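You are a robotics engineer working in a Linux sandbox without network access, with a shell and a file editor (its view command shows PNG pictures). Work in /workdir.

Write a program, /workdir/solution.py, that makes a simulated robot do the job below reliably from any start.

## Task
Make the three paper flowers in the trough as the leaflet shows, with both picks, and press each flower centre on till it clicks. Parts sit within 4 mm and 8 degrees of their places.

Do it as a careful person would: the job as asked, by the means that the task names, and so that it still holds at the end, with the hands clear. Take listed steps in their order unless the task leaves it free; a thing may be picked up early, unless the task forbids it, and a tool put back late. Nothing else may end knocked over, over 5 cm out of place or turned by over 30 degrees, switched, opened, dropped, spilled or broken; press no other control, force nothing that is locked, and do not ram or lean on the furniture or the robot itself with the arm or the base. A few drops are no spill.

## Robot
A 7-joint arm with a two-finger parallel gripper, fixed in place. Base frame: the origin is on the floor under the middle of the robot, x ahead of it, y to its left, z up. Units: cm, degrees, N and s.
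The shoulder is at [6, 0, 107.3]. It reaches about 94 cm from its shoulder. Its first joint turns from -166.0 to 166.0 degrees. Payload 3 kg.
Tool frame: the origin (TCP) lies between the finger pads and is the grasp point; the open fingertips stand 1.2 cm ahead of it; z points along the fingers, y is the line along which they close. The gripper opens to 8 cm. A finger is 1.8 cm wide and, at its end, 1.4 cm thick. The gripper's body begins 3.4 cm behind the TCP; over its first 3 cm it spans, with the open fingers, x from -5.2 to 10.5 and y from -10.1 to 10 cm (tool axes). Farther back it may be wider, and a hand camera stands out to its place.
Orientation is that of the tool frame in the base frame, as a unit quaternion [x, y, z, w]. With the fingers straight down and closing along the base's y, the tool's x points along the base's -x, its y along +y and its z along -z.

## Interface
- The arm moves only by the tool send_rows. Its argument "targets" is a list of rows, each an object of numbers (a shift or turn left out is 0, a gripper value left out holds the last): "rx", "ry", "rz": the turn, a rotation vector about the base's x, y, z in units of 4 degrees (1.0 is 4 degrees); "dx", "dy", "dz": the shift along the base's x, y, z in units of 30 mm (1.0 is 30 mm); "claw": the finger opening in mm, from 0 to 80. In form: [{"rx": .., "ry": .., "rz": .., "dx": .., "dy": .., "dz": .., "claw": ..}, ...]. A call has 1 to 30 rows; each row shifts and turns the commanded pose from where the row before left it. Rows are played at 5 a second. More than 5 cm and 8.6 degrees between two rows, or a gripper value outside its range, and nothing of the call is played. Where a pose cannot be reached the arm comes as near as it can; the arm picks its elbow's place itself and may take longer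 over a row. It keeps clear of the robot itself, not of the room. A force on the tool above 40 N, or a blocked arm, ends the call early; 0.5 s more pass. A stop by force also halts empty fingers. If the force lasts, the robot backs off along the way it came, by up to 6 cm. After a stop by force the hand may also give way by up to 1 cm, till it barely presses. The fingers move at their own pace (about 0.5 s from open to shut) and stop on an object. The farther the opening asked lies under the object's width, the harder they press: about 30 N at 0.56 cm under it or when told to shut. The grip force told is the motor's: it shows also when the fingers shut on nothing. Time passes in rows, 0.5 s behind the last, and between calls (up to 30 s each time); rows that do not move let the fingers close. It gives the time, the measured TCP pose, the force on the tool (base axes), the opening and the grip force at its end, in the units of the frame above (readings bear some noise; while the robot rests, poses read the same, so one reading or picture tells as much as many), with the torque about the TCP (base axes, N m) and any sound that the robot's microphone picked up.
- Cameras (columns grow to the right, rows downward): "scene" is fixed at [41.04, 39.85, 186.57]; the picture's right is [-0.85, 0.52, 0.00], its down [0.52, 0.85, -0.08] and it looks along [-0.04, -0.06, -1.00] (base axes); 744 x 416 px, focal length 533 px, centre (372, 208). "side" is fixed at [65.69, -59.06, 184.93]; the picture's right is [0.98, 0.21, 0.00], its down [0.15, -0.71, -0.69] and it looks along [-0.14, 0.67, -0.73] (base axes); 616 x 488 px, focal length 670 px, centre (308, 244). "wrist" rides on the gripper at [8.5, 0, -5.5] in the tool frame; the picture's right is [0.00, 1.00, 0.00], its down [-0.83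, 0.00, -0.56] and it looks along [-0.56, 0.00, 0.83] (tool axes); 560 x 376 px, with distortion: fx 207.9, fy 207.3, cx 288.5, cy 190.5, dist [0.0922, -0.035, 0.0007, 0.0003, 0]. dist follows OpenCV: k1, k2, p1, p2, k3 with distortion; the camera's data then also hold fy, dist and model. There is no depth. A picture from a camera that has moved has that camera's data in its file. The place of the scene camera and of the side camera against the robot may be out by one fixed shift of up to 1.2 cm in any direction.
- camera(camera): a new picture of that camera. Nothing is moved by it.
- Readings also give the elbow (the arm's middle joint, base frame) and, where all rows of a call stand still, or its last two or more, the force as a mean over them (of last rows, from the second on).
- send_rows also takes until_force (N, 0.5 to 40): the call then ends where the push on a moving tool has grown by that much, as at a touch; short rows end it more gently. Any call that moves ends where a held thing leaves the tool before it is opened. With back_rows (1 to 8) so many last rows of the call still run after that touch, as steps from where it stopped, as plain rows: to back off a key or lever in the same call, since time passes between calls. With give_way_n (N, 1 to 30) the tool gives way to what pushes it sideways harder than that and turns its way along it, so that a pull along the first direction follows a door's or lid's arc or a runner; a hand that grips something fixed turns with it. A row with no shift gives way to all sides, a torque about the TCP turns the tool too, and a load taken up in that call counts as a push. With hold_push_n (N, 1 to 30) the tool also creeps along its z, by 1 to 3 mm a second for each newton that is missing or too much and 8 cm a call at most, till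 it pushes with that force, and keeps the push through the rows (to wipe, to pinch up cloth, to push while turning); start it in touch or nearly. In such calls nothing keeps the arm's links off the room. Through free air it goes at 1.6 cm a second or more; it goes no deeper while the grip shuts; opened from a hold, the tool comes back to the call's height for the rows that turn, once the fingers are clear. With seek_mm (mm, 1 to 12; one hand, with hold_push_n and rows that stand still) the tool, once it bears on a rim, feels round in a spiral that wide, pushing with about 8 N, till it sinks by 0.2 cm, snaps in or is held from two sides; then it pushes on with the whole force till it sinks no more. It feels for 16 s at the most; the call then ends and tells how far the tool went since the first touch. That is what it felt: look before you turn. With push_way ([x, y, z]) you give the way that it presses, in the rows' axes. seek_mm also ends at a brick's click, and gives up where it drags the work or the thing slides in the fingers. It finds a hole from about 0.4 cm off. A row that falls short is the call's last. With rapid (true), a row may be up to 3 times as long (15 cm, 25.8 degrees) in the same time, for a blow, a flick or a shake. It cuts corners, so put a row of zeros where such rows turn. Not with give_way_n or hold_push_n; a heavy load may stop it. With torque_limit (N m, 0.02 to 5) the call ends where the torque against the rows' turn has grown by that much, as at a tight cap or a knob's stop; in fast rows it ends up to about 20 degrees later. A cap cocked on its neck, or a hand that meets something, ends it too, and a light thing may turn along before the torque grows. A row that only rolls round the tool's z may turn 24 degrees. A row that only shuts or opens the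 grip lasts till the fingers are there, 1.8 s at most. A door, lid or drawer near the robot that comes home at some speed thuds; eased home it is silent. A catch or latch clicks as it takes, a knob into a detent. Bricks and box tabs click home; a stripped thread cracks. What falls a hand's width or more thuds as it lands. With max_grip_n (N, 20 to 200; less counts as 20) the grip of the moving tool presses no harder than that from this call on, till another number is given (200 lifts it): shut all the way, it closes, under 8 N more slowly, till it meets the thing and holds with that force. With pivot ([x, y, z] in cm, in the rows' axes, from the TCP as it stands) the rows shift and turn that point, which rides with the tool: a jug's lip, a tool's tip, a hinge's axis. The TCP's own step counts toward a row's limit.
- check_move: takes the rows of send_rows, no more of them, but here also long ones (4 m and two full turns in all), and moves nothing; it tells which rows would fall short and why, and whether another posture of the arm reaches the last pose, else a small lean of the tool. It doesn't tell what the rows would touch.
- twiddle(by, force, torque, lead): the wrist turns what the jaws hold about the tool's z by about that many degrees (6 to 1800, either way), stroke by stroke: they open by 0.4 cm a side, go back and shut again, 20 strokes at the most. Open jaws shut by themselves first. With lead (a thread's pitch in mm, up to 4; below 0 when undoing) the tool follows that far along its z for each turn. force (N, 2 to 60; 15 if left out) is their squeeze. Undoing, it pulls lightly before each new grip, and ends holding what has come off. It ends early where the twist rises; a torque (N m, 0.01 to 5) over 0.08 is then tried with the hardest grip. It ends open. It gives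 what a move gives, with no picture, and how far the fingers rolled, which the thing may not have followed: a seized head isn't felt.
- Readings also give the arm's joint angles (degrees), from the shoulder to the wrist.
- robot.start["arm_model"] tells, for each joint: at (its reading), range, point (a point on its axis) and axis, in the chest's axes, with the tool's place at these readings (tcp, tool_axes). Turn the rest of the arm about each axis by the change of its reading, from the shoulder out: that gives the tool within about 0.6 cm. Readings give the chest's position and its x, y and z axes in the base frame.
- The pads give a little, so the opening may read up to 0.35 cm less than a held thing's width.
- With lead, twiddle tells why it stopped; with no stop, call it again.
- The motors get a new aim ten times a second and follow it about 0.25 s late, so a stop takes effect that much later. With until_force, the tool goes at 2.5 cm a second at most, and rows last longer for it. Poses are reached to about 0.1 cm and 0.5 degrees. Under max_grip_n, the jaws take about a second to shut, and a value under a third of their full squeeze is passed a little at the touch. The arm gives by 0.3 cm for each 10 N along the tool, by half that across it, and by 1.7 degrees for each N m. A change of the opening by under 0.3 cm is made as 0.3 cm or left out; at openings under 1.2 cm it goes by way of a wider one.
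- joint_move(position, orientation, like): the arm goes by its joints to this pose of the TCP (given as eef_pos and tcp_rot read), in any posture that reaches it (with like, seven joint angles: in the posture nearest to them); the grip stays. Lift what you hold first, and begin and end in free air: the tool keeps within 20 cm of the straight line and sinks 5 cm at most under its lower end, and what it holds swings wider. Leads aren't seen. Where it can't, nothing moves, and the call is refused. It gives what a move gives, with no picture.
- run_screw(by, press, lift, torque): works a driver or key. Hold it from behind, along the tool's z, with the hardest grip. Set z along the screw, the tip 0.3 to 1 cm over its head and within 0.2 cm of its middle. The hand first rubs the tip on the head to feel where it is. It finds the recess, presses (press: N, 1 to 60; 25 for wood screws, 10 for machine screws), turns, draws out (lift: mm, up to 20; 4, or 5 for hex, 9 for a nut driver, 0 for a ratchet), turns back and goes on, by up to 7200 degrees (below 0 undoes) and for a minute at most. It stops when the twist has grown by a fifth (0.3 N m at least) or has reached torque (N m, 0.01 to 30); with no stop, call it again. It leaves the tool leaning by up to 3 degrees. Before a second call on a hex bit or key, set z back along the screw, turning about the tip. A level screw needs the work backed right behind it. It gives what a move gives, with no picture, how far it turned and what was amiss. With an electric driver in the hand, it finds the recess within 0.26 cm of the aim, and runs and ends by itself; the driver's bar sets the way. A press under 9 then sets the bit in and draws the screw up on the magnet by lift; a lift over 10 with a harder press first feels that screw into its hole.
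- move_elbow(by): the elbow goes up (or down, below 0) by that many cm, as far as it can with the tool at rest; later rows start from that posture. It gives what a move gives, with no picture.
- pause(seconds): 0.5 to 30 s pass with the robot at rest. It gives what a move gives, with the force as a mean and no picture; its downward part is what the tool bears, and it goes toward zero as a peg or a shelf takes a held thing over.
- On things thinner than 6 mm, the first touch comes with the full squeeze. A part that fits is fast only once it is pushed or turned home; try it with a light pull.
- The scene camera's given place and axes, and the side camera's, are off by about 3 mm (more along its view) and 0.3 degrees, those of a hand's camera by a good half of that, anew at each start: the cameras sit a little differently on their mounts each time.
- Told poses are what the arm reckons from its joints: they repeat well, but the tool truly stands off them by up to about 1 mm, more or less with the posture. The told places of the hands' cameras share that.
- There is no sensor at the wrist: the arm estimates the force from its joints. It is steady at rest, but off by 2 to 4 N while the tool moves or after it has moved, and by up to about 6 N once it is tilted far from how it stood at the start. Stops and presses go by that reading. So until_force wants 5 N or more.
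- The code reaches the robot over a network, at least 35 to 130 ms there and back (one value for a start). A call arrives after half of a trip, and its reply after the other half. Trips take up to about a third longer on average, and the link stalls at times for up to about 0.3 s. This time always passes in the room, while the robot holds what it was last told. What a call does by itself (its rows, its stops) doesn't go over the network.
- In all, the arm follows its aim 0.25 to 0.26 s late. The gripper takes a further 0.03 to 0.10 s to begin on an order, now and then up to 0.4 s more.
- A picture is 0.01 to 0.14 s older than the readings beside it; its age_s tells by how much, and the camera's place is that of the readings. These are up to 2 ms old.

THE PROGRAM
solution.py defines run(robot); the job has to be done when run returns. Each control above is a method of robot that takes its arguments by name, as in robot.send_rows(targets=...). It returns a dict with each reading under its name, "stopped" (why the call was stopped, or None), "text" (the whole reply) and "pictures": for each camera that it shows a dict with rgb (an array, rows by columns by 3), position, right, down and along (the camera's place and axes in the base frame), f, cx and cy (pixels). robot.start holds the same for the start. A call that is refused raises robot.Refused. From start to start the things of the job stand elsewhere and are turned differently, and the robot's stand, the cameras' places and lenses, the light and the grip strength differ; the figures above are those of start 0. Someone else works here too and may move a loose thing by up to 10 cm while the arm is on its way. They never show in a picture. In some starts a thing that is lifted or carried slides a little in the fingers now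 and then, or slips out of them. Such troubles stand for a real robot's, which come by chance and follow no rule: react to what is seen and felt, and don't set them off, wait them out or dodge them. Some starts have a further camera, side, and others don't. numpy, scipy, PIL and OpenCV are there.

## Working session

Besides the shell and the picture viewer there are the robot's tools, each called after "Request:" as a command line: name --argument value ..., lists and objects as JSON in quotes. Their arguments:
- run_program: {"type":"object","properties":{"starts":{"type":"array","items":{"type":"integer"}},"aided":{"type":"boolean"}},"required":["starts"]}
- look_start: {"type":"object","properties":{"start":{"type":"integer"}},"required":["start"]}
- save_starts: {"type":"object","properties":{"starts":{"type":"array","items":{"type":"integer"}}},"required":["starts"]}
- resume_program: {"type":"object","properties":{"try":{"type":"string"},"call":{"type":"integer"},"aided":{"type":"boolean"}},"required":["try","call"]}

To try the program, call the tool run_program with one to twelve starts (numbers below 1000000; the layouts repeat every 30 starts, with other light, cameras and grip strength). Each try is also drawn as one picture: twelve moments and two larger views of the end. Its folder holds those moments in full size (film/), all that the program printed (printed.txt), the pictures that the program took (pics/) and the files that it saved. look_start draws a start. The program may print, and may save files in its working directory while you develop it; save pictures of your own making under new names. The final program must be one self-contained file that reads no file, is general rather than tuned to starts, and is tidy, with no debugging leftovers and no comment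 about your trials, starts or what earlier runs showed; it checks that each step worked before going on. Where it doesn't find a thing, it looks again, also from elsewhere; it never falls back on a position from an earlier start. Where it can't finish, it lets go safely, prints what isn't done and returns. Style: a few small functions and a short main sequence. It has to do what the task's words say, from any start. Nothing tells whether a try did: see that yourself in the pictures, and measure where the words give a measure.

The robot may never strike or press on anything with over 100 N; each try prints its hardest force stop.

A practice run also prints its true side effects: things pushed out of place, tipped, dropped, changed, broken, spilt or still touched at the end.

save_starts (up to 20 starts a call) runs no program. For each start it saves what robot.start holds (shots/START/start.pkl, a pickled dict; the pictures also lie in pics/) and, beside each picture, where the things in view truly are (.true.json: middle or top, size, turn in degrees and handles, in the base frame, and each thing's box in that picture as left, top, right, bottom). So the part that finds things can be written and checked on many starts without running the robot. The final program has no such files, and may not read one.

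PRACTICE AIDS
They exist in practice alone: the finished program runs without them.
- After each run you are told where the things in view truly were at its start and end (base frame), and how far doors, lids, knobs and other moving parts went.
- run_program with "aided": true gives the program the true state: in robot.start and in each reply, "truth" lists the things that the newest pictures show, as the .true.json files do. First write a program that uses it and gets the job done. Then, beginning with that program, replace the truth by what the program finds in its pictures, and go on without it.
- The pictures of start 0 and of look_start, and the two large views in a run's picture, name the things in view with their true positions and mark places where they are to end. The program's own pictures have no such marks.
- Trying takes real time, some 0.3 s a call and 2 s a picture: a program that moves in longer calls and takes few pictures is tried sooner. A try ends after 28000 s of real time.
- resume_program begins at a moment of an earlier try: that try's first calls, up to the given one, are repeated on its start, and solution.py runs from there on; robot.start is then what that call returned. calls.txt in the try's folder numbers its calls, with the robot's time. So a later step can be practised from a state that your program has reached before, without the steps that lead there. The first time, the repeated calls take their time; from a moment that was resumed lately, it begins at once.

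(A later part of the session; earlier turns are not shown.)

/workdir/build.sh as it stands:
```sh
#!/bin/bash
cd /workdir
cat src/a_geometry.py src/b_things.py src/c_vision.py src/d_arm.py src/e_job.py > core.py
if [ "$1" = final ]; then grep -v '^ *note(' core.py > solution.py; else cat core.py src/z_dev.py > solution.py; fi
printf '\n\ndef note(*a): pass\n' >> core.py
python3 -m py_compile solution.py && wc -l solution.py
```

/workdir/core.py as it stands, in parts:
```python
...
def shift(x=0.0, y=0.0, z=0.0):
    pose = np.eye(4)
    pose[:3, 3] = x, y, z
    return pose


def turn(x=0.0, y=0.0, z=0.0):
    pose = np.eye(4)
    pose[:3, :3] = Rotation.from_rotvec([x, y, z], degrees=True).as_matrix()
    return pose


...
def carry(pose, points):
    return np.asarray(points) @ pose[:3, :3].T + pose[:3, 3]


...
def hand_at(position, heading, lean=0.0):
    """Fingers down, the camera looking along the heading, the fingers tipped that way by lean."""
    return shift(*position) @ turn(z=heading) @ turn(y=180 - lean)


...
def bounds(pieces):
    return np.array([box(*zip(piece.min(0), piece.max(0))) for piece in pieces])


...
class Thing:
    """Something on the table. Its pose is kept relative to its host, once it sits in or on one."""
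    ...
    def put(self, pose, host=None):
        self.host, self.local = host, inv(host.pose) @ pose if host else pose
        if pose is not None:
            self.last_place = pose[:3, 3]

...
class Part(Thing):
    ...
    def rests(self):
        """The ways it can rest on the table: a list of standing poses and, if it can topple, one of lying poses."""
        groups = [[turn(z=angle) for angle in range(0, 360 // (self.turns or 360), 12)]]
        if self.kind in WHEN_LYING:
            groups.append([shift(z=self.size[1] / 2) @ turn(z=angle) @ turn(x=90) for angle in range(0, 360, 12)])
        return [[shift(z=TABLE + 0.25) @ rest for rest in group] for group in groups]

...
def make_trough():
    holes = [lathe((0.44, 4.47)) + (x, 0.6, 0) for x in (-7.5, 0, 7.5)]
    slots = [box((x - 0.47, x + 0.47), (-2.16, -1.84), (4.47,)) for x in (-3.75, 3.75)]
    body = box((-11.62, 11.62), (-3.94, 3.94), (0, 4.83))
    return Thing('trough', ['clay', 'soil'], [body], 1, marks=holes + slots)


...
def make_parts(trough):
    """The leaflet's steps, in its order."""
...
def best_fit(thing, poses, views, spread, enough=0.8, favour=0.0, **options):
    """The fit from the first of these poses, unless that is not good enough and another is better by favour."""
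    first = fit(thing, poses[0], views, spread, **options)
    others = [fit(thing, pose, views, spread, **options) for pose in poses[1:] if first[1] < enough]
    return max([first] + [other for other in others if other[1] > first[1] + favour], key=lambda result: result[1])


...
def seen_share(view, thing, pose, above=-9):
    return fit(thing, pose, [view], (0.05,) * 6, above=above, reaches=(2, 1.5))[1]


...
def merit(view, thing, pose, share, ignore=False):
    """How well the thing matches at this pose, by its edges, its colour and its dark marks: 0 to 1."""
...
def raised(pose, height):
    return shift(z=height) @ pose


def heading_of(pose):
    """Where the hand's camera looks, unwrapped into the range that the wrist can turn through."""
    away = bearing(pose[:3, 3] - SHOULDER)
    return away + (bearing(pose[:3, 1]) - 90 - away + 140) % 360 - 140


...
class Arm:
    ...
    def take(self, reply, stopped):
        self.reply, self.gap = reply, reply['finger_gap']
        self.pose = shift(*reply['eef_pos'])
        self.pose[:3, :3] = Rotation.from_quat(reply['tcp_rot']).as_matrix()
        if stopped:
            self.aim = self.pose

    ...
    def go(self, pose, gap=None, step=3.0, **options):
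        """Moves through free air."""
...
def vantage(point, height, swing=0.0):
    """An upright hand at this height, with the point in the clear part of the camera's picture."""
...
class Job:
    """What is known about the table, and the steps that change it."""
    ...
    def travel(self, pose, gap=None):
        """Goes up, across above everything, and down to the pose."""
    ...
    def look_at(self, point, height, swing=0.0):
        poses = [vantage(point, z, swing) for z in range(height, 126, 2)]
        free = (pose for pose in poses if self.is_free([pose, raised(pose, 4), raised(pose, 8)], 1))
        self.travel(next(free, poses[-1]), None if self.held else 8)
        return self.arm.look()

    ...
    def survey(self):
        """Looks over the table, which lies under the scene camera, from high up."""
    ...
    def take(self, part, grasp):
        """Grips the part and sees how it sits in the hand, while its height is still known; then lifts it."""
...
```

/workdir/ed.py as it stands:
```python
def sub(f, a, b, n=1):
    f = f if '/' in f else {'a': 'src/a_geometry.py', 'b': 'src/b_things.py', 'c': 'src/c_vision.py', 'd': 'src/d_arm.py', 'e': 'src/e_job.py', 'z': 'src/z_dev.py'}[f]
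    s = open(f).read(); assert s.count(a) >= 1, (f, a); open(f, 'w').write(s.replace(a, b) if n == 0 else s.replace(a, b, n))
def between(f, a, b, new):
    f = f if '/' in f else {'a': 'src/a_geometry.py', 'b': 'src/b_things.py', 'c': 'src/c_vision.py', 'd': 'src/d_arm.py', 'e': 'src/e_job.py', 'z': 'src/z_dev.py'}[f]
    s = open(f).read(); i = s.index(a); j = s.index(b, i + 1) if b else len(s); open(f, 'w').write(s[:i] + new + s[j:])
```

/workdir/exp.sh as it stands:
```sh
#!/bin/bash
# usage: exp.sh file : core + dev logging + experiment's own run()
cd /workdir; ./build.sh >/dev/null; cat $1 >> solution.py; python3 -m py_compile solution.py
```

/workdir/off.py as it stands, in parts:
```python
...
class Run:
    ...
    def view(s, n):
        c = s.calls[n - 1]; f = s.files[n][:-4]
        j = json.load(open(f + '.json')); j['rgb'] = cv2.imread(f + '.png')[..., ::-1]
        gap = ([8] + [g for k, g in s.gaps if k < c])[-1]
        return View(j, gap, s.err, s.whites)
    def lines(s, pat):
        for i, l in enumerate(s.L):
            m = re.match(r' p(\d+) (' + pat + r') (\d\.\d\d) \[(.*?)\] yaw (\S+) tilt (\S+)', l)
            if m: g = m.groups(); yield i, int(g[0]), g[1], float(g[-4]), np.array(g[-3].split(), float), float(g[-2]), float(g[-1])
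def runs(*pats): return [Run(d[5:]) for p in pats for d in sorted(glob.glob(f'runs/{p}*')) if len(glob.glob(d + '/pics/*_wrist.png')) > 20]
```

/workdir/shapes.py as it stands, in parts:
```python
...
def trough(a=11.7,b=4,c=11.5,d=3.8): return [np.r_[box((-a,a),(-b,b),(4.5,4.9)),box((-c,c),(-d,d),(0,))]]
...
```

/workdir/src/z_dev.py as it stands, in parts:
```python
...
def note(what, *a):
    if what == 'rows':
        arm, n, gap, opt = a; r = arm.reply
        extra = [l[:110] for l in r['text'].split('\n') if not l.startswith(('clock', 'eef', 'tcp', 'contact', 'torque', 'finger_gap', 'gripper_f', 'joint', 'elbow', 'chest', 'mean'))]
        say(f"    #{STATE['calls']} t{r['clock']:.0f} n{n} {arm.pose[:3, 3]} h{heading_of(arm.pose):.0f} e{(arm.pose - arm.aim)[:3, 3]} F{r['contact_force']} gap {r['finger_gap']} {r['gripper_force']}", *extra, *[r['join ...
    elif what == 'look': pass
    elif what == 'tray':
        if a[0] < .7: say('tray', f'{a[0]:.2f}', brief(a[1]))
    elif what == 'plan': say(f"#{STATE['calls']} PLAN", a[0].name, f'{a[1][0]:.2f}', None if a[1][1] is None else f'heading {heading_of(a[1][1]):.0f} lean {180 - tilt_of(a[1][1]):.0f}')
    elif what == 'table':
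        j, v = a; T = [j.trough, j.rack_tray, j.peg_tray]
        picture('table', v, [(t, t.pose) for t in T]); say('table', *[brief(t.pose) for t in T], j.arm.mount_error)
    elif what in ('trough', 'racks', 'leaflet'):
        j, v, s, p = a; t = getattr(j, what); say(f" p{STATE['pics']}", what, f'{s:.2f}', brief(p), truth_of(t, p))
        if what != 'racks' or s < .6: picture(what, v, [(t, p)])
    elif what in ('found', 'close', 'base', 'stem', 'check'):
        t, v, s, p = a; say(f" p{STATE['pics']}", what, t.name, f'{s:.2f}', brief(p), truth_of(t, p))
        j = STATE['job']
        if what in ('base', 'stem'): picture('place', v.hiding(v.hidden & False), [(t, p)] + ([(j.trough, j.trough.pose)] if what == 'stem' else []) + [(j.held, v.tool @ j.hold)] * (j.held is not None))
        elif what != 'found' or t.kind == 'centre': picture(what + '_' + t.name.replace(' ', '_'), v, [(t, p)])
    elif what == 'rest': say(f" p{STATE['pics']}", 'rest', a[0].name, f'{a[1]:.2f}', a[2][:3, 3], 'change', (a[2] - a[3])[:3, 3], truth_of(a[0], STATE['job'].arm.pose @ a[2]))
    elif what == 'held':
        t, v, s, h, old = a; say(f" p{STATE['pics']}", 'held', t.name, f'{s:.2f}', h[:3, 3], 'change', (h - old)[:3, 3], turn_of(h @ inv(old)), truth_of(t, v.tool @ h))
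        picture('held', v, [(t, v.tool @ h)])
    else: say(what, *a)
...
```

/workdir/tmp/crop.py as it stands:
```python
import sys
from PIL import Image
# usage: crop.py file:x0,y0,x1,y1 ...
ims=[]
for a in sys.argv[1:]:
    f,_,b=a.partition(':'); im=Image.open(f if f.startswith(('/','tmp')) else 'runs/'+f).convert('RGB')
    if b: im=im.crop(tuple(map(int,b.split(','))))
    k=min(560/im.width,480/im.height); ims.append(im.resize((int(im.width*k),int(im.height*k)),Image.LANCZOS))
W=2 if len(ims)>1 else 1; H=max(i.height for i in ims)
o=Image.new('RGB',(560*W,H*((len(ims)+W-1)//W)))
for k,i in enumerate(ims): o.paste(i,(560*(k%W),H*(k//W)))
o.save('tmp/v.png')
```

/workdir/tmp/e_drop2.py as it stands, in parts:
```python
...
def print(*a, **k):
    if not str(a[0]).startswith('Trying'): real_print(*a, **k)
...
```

```bash
cd /workdir && cat > tmp/t_close.py <<'E'
from off import *
parts = {p.name: p for p in make_parts(make_trough())}
for r in runs('054', '053'):
    out = []
    for i, n, what, share, pos, yaw, tilt in r.lines(r'close \w+ centre'):
        prev = [l for l in r.L[:i] if not l.startswith('    #')][-1]
        if ' found ' not in prev or share < .4: continue
        part = parts[what[6:]]; pose = shift(*pos) @ turn(z=yaw) @ turn(x=tilt)
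        views = [r.view(n - 1), r.view(n)]
        m = [[merit(v, Thing('', c, part.pieces, 0), pose, 1) for v in views] for c in (part.colours[:1], part.colours)]
        s = [seen_share(v, part, pose) for v in views]
        nxt = next((l for l in r.L[i + 1:] if ' rest ' in l or 'TROUBLE' in l or ' found ' in l), '')
        out.append(f"{what[6:11]} p{n} {pos} t{tilt:.0f} sh {share:.2f} {np.array(s)} col {np.max(m, 0)} {'TAKEN' if ' rest ' in nxt else ''}")
    if '053' in r.d: out = out[:22]
    print(r.d, *[o for o in out if 'TAKEN' not in o or 'cream' in o or 'brown' in o], sep='\n  ')
E
python3 tmp/t_close.py
```

```text
runs/054_start144
  brown p162 [70.85 30.31 75.43] t0 sh 0.97 [0.94 0.96] col [0.75 0.78] TAKEN
  cream p177 [83.02 11.61 75.46] t0 sh 1.00 [1. 1.] col [0.79 0.84] TAKEN
runs/054_start145
runs/054_start146
  brown p157 [64.93  5.52 75.17] t0 sh 1.00 [1. 1.] col [0.76 0.77] TAKEN
  cream p169 [71.69 20.7  75.67] t0 sh 1.00 [1. 1.] col [0.88 0.9 ] TAKEN
runs/054_start147
  brown p160 [75.56 30.58 75.48] t0 sh 0.75 [0.68 0.69] col [0.57 0.61] TAKEN
  cream p175 [69.47  2.03 75.55] t0 sh 1.00 [1. 1.] col [0.94 0.95] TAKEN
runs/054_start148
  brown p160 [66.46 13.22 75.54] t0 sh 0.72 [0.61 0.84] col [0.63 0.66] TAKEN
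  cream p171 [78.31 -2.1  75.59] t0 sh 1.00 [1. 1.] col [0.89 0.91] TAKEN
runs/054_start149
  brown p152 [66.21 11.28 75.54] t0 sh 0.86 [0.91 0.8 ] col [0.73 0.7 ] TAKEN
  cream p164 [72.87  3.11 75.62] t0 sh 0.96 [1.   0.93] col [0.92 0.9 ] TAKEN
runs/054_start150
  brown p162 [69.3  25.64 75.  ] t0 sh 0.93 [0.92 0.91] col [0.81 0.72] TAKEN
  cream p173 [87.43  8.81 75.61] t0 sh 0.86 [0.78 0.97] col [0.67 0.78] TAKEN
runs/054_start151
runs/054_start152
  brown p156 [51.36 30.64 75.87] t90 sh 0.91 [1.   0.85] col [0.78 0.85] 
  brown p161 [50.34 30.34 75.8 ] t90 sh 0.92 [1.   0.88] col [0.81 0.86] 
  brown p166 [48.8  29.72 75.73] t90 sh 1.00 [1. 1.] col [0.84 0.85] TAKEN
  brown p174 [63.69  6.47 75.47] t0 sh 0.82 [0.87 0.81] col [0.68 0.65] TAKEN
  cream p189 [83.01 21.32 75.4 ] t0 sh 0.98 [0.97 1.  ] col [0.69 0.68] TAKEN
runs/054_start153
  yello p140 [90.75 11.97 75.12] t0 sh 0.91 [0.91 0.94] col [0.54 0.63] 
  brown p173 [61.66 19.93 75.5 ] t0 sh 0.90 [0.93 0.9 ] col [0.74 0.77] TAKEN
  cream p202 [85.94 29.75 75.46] t90 sh 0.72 [0.79 0.64] col [0.24 0.31] 
  cream p206 [84.38 29.82 75.77] t90 sh 0.78 [0.84 0.71] col [0.26 0.27] 
  cream p212 [48.16 65.61 75.54] t90 sh 0.48 [0.49 0.32] col [0.26 0.15] 
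  cream p236 [85.17 29.66 74.83] t0 sh 0.70 [0.67 0.77] col [0.35 0.39] 
  cream p240 [84.42 29.85 75.61] t90 sh 0.72 [0.77 0.59] col [0.3  0.37] 
  cream p244 [42.6  39.86 80.16] t90 sh 0.55 [0.4  0.49] col [0.3  0.29] 
runs/054_start154
  brown p183 [ 87.34 -19.76  75.27] t90 sh 0.46 [0.5 0.4] col [0.23 0.23] 
  brown p187 [56.08 12.22 75.08] t0 sh 1.00 [1. 1.] col [0.81 0.79] TAKEN
  cream p200 [81.03  1.08 75.59] t0 sh 0.97 [1.   0.96] col [0.85 0.85] TAKEN
runs/054_start155
  brown p157 [62.43 26.23 75.47] t0 sh 0.72 [0.64 0.84] col [0.65 0.66] TAKEN
  cream p171 [67.03 22.17 75.7 ] t0 sh 1.00 [1. 1.] col [0.9  0.91] TAKEN
runs/053_start1
  yello p258 [80.29 14.07 75.49] t0 sh 1.00 [1. 1.] col [0.86 0.88] 
  brown p304 [60.28 26.17 75.57] t0 sh 0.92 [0.94 0.9 ] col [0.69 0.68] TAKEN
  brown p327 [83.22 -9.77 75.18] t90 sh 0.47 [0.42 0.51] col [0.41 0.02] 
  brown p339 [44.26 27.87 76.65] t90 sh 0.50 [0.53 0.48] col [0.38 0.26] 
  brown p343 [45.04 27.58 75.63] t90 sh 0.50 [0.39 0.54] col [0.46 0.5 ] 
  brown p347 [45.12 27.57 75.64] t90 sh 0.52 [0.38 0.56] col [0.44 0.49] 
  brown p368 [83.19 -9.69 75.18] t90 sh 0.48 [0.51 0.45] col [0.38 0.03] 
  brown p378 [43.77 28.24 76.28] t90 sh 0.52 [0.53 0.46] col [0.46 0.49] 
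  brown p397 [84.46 -7.7  75.28] t90 sh 0.44 [0.38 0.5 ] col [0.31 0.08] 
  brown p407 [39.34 32.36 75.31] t0 sh 0.60 [0.6  0.63] col [0.4 0.5] 
  brown p434 [39.33 32.37 75.43] t0 sh 0.60 [0.54 0.61] col [0.38 0.48] 
  brown p465 [38.94 30.35 78.46] t90 sh 0.53 [0.43 0.69] col [0.4  0.51] 
  brown p494 [39.8  30.8  78.14] t90 sh 0.60 [0.63 0.41] col [0.48 0.53] 
  brown p519 [84.35 -9.65 75.26] t90 sh 0.44 [0.42 0.46] col [0.36 0.04] 
  brown p525 [39.93 32.84 75.73] t90 sh 0.57 [0.58 0.57] col [0.43 0.47] 
  brown p550 [84.38 -8.63 75.18] t90 sh 0.50 [0.57 0.44] col [0.39 0.05] 
  brown p557 [ 85.96 -26.5   77.48] t90 sh 0.46 [0.56 0.33] col [0.17 0.14] 
  brown p561 [ 82.98 -10.1   75.07] t90 sh 0.53 [0.5 0.6] col [0.33 0.08] 
```

```bash
cd /workdir && grep -n "brown centre" runs/054_start152/log.txt | cut -c1-130 | head -30; grep -c . runs/054_start152/log.txt; python3 tmp/crop.py 054_start152/d002_table.jpg 054_start152/d156_close_brown_centre.jpg
```

```text
756: p140 found brown centre 0.40 [51.49 30.47 75.84] yaw 75.1 tilt 90.0 
830: p154 found brown centre 0.76 [51.42 30.63 75.76] yaw 71.1 tilt 90.0 
837: p156 close brown centre 0.91 [51.36 30.64 75.87] yaw 71.3 tilt 90.0 
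838:#615 PLAN brown centre 35.00 None
840:#621 PLAN brown centre 35.00 None
842:#626 PLAN brown centre 35.00 None
844:#632 PLAN brown centre 35.00 None
846:#638 PLAN brown centre 35.00 None
848:#644 PLAN brown centre 35.00 None
849:#650 PLAN brown centre 35.00 None
850:#661 PLAN brown centre 16.56 heading 71 lean 12
851:#674 PLAN brown centre 16.55 heading 71 lean 12
852:#684 PLAN brown centre 16.69 heading 71 lean 12
853:#697 PLAN brown centre 16.01 heading 71 lean 0
854:#700 PLAN brown centre 17.38 heading 71 lean 12
855:#703 PLAN brown centre 23.11 heading 71 lean 12
856:#717 PLAN brown centre 16.25 heading 71 lean 0
857:#727 PLAN brown centre 15.56 heading -19 lean 43
871: p159 found brown centre 0.76 [50.4  30.35 75.75] yaw 66.9 tilt 90.0 
878: p161 close brown centre 0.92 [50.34 30.34 75.8 ] yaw 69.8 tilt 90.1 
879:#755 PLAN brown centre 35.00 None
881:#761 PLAN brown centre 35.00 None
883:#767 PLAN brown centre 35.00 None
885:#773 PLAN brown centre 35.00 None
887:#779 PLAN brown centre 35.00 None
889:#785 PLAN brown centre 35.00 None
890:#791 PLAN brown centre 35.00 None
891:#802 PLAN brown centre 16.33 heading 70 lean 0
892:#815 PLAN brown centre 16.73 heading 70 lean 0
893:#827 PLAN brown centre 17.86 heading 70 lean 0
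1095
```

View /workdir/tmp/v.png

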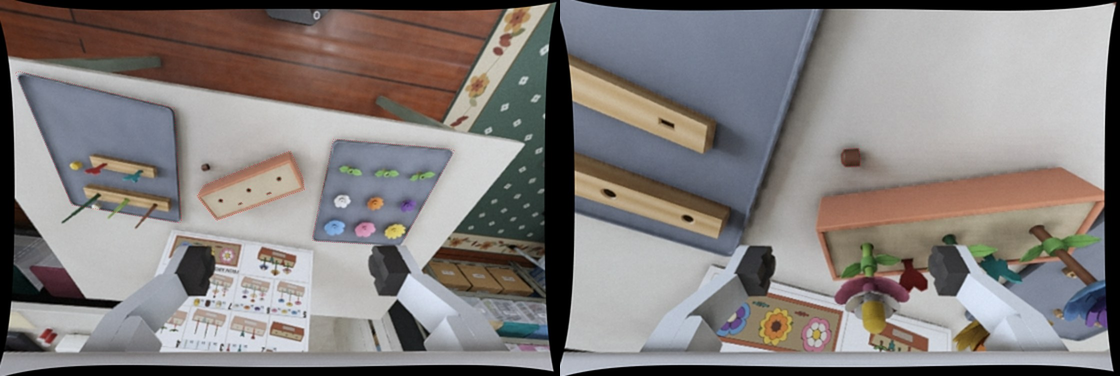

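```bash
cd /workdir && grep "joint 1 at its end" runs/054_start153/log.txt | head -1 | rev | cut -c1-70 | rev; python3 tmp/crop.py 054_start151/d074_place.jpg:290,470,510,640 054_start151/d074_place.jpg:670,470,890,640 054_start151/d073_held.jpg:460,460,700,640 054_start145/d040_place.jpg:460,460,700,640
```

```text
bash: rev: command not found
bash: rev: command not found
```

View /workdir/tmp/v.png

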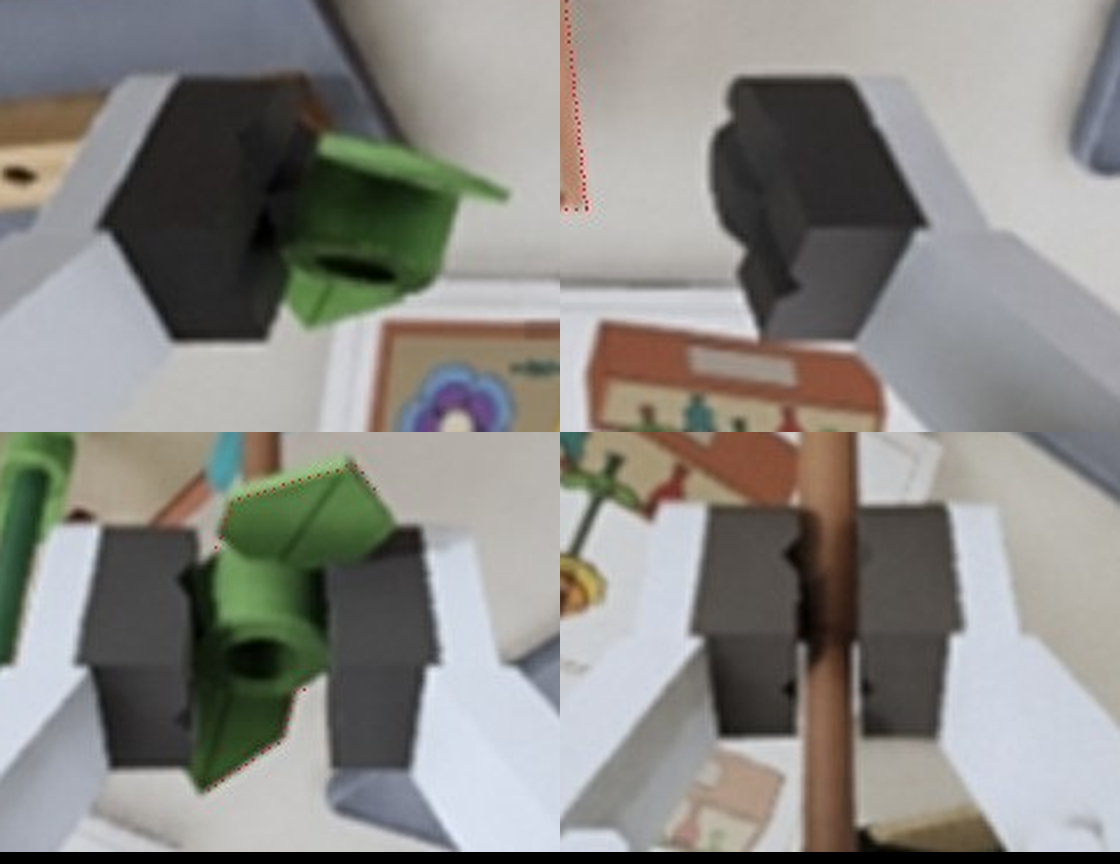

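```bash
cd /workdir && cp -r src src_v54 && cat > tmp/p55.py <<'E'
from ed import sub
sub('b', """        self.solid = bounds(solid or pieces)
""", """        self.solid, self.edge = bounds(solid or pieces), colours
""")
sub('b', """    def spins(self):
""", """    def tints(self):
        \"\"\"Copies of it in its main colour and in all its colours. The first stands out better on the pale table.\"\"\"
        return [Thing(self.name, self.colours[:count], self.pieces, self.turns) for count in {1, len(self.colours)}]

    def spins(self):
""")
sub('b', """    return Thing('trough', ['clay', 'soil'], [body], 1, marks=holes + slots)
""", """    trough = Thing('trough', ['clay', 'soil'], [body], 1, marks=holes + slots)
    trough.edge = ['clay']
    return trough
""")
sub('c', "layers = [(thing.pieces, thing.colours)] +", "layers = [(thing.pieces, thing.edge)] +")
sub('c', """    for view, rests, colours in itertools.product(views, part.rests(), {(part.colours[0],), tuple(part.colours)}):
        thing = Thing(part.name, colours, part.pieces, part.turns)
""", """    for view, rests, thing in itertools.product(views, part.rests(), part.tints()):
""")
sub('b', """        if self.kind in ('leaves', 'ring'):
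            offsets += [(0, 0, 0.4)] + [(0, y, 0.65) for y in (0, 0.5, -0.5) if self.kind == 'leaves']
""", """        if self.kind in ('leaves', 'ring'):
            offsets += [(0, 0, 0.38)] + [(0, y, 0.38) for y in (0.5, -0.5) if self.kind == 'leaves']
""")
sub('b', "stem.size[2] - 4, 0.9, 1.4, 90)", "stem.size[2] - 4, 1.2, 1.4, 90)")
sub('e', """            poses = [part.pose] + [shift(*(middle - carry(rest, part.middle))) @ rest for rest in rests]
            tilt = 1 if part.kind == 'centre' else 10
            pose, share = best_fit(part, poses, views, (0.5, 0.5, 0.5, tilt, tilt, 10), 1, frame=shift(*middle))
            note('close', part, views[-1], share, pose)
            part.put(None)
            if share > 0.5 and max(merit(view, part, pose, share) for view in views) > 0.15:
""", """            poses = [shift(*(middle - carry(rest, part.middle))) @ rest for rest in rests] + [part.pose]
            tilt, favour, enough = (1, 0.1, 0.63) if part.kind == 'centre' else (10, 0, 0.5)
            pose, share = best_fit(part, poses, views, (0.5, 0.5, 0.5, tilt, tilt, 10), 1, favour, frame=shift(*middle))
            note('close', part, views[-1], share, pose)
            part.put(None)
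            if share > enough and max(merit(view, tint, pose, share) for view in views for tint in part.tints()) > 0.15:
""")
sub('e', """    def look_at(self, point, height, swing=0.0):
""", """    def look_at(self, point, height, swing=0.0):
        if self.arm.is_wound() and not self.held:
            over = vantage(self.trough.pose[:3, 3], 115)
            self.travel(raised(self.arm.aim, max(106 - self.arm.aim[2, 3], 0)))
            self.arm.swing_to(over)
""")
sub('d', """    def swing_to(self, pose):
""", """    def is_wound(self):
        \"\"\"Over many moves the upper arm may roll so far that it would run into its joints' ends.\"\"\"
        return abs(self.reply['joint angles'][2]) > 60

    def swing_to(self, pose):
""")
E
python3 tmp/p55.py && python3 - <<'E'
s=open('src/z_dev.py').read()
s=s.replace("""h{heading_of(arm.pose):.0f} e{""", """h{heading_of(arm.pose):.0f} j{r['joint angles'][2]:.0f} e{""")
open('src/z_dev.py','w').write(s)
E
./build.sh; grep -o "short.*" runs/054_start153/log.txt | head -1 | cut -c1-200
cat > tmp/e_wind.py <<'E'

def real_run(robot):
    job = Job(robot); arm = job.arm
    job.survey()
    for like in ([163.8, -77.6, -89.3, 90, 0, 90, 0], [120, -30, -70, 130, 0, 65, 40], [-30, -30, 80, 130, 0, 65, 40]):
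        pose = hand_at((45, 40, 105), 40)
        arm.go(raised(arm.aim, max(105 - arm.aim[2, 3], 0)))
        try: arm.take(robot.joint_move(position=pose[:3, 3].tolist(), like=like, orientation=Rotation.from_matrix(pose[:3, :3]).as_quat().tolist()), True)
        except robot.Refused as e: print('refused', e); continue
        print('wound', arm.reply['joint angles'], arm.reply['elbow'])
        try: job.look_at(job.trough.pose[:3, 3], 97)
        except (Trouble, robot.Refused) as e: print('failed', e)
        print('after', arm.reply['joint angles'], arm.reply['elbow'])
E
./exp.sh tmp/e_wind.py
```

```text
1477 solution.py
short [163.8, -77.6, -89.3, 105.2, -77.8, 87.6, 35.4]
```

Request:
run_program --starts '[3]' --aided true

```text
start 3: the program ran to its end; ended at 28 s after 22 calls; force stops 0; side effects: none; picture: runs/055_start3/film.png
truly, at the start (base frame, cm): flower trough middle [53.8, 40.3, 77.4], turned 171.0 degrees; short stem middle [77.0, 22.0, 79.9], turned -46.0 degrees; leaf pair middle [31.0, 46.7, 76.7], turned -55.0 degrees; large petal ring middle [37.5, 65.0, 76.9], turned -45.0 degrees; small petal ring middle [37.1, 52.6, 76.8], turned -45.0 degrees; long stem middle [81.5, 17.3, 81.4], turned -46.0 degrees; leaf pair middle [25.0, 52.7, 76.7], turned -40.0 degrees; large petal ring middle [31.5, 71.1, 76.9], turned -45.0 degrees; small petal ring middle [31.1, 58.7, 76.8], turned -45.0 degrees; medium stem middle [72.5, 26.6, 80.6], turned -46.0 degrees; leaf pair middle [19.1, 58.8, 76.7], turned -25.0 degrees; large petal ring middle [43.5, 58.9, 76.9], turned -45.0 degrees; small petal ring middle [25.2, 64.7, 76.8], turned -45.0 degrees; heart pick middle [73.0, 13.2, 78.3], turned -46.0 degrees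; butterfly pick middle [67.7, 18.6, 78.3], turned -46.0 degrees; flower centre middle [90.7, 11.9, 75.8], turned -64.0 degrees
truly, at the end (base frame, cm): flower trough middle [53.8, 40.3, 77.4], turned 171.0 degrees; short stem middle [77.0, 22.0, 79.9], turned -46.0 degrees; leaf pair middle [31.0, 46.7, 76.7], turned -55.0 degrees; large petal ring middle [37.5, 65.0, 76.9], turned -45.0 degrees; small petal ring middle [37.1, 52.6, 76.8], turned -45.0 degrees; long stem middle [81.5, 17.3, 81.4], turned -46.0 degrees; leaf pair middle [25.0, 52.7, 76.7], turned -40.0 degrees; large petal ring middle [31.5, 71.1, 76.9], turned -45.0 degrees; small petal ring middle [31.1, 58.7, 76.8], turned -45.0 degrees; medium stem middle [72.5, 26.6, 80.6], turned -46.0 degrees; leaf pair middle [19.1, 58.8, 76.7], turned -25.0 degrees; large petal ring middle [43.5, 58.9, 76.9], turned -45.0 degrees; small petal ring middle [25.2, 64.7, 76.8], turned -45.0 degrees; heart pick middle [73.0, 13.2, 78.3], turned -46.0 degrees; butterfly pick middle [67.7, 18.6, 78.3], turned -46.0 degrees; flower centre middle [90.7, 11.9, 75.8], turned -64.0 degrees
wound [146.3, -29.4, -91.9, 116.3, -32.3, 66.4, 28.3] [23.7, -1.9, 134.69]
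after [69.7, 15.2, -31.0, 117.1, 10.2, 50.1, -6.8] [15.19, 12.71, 135.91]
wound [86.9, 4.0, -41.8, 118.2, 3.0, 58.7, 3.7] [11.9, 8.0, 138.42]
after [78.3, 16.9, -40.1, 116.8, 14.1, 51.1, -9.6] [14.28, 13.79, 135.72]
wound [-1.4, 4.7, 48.1, 117.8, -3.9, 59.3, 8.6] [14.21, 5.89, 138.3]
after [-0.1, 17.4, 42.3, 117.0, -15.2, 50.8, 10.6] [21.3, 5.48, 135.6]
calls 22 pics 7 cpu 2 done 0
```

```bash
cd /workdir && cat > tmp/p56.py <<'E'
from ed import sub
sub('a', "import copy\n", "import contextlib\nimport copy\n")
sub('e', """        if self.arm.is_wound() and not self.held:
            over = vantage(self.trough.pose[:3, 3], 115)
            self.travel(raised(self.arm.aim, max(106 - self.arm.aim[2, 3], 0)))
            self.arm.swing_to(over)
""", """        if abs(self.arm.reply['joint angles'][2]) > 65 and not self.held:
            self.unwind()
""")
sub('e', """    def keep_low(self, goal):
""", """    def unwind(self):
        \"\"\"Over many moves the upper arm may roll toward its joints' ends. This turns it back, high over the table.\"\"\"
        over = vantage(self.trough.pose[:3, 3], 115)
        with contextlib.suppress(Trouble):
            self.travel(over)
        with contextlib.suppress(self.robot.Refused):
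            self.arm.swing_to(over)
        note('UNWOUND', self.arm.reply['joint angles'])

    def keep_low(self, goal):
""")
sub('d', """    def is_wound(self):
        \"\"\"Over many moves the upper arm may roll so far that it would run into its joints' ends.\"\"\"
        return abs(self.reply['joint angles'][2]) > 60

""", "")
E
python3 tmp/p56.py && ./build.sh && python3 tmp/all_t.py 0 3 9 2>&1 | tail -8 | cut -c1-200
```

```text
1481 solution.py
3 0/0 0/0 1/7 0/0 0/0 2/0 0/0 1/0 1/0 0/0 1/0 2/0 1/0 2/0 35 DRAW 14/21 3/0 12/21 22s
9 0/0 1/0 2/21 0/0 1/7 1/0 0/0 1/7 0/0 0/0 0/0 1/0 1/0 1/0 2/7 2/0 35 DRAW 7/21 18s
```

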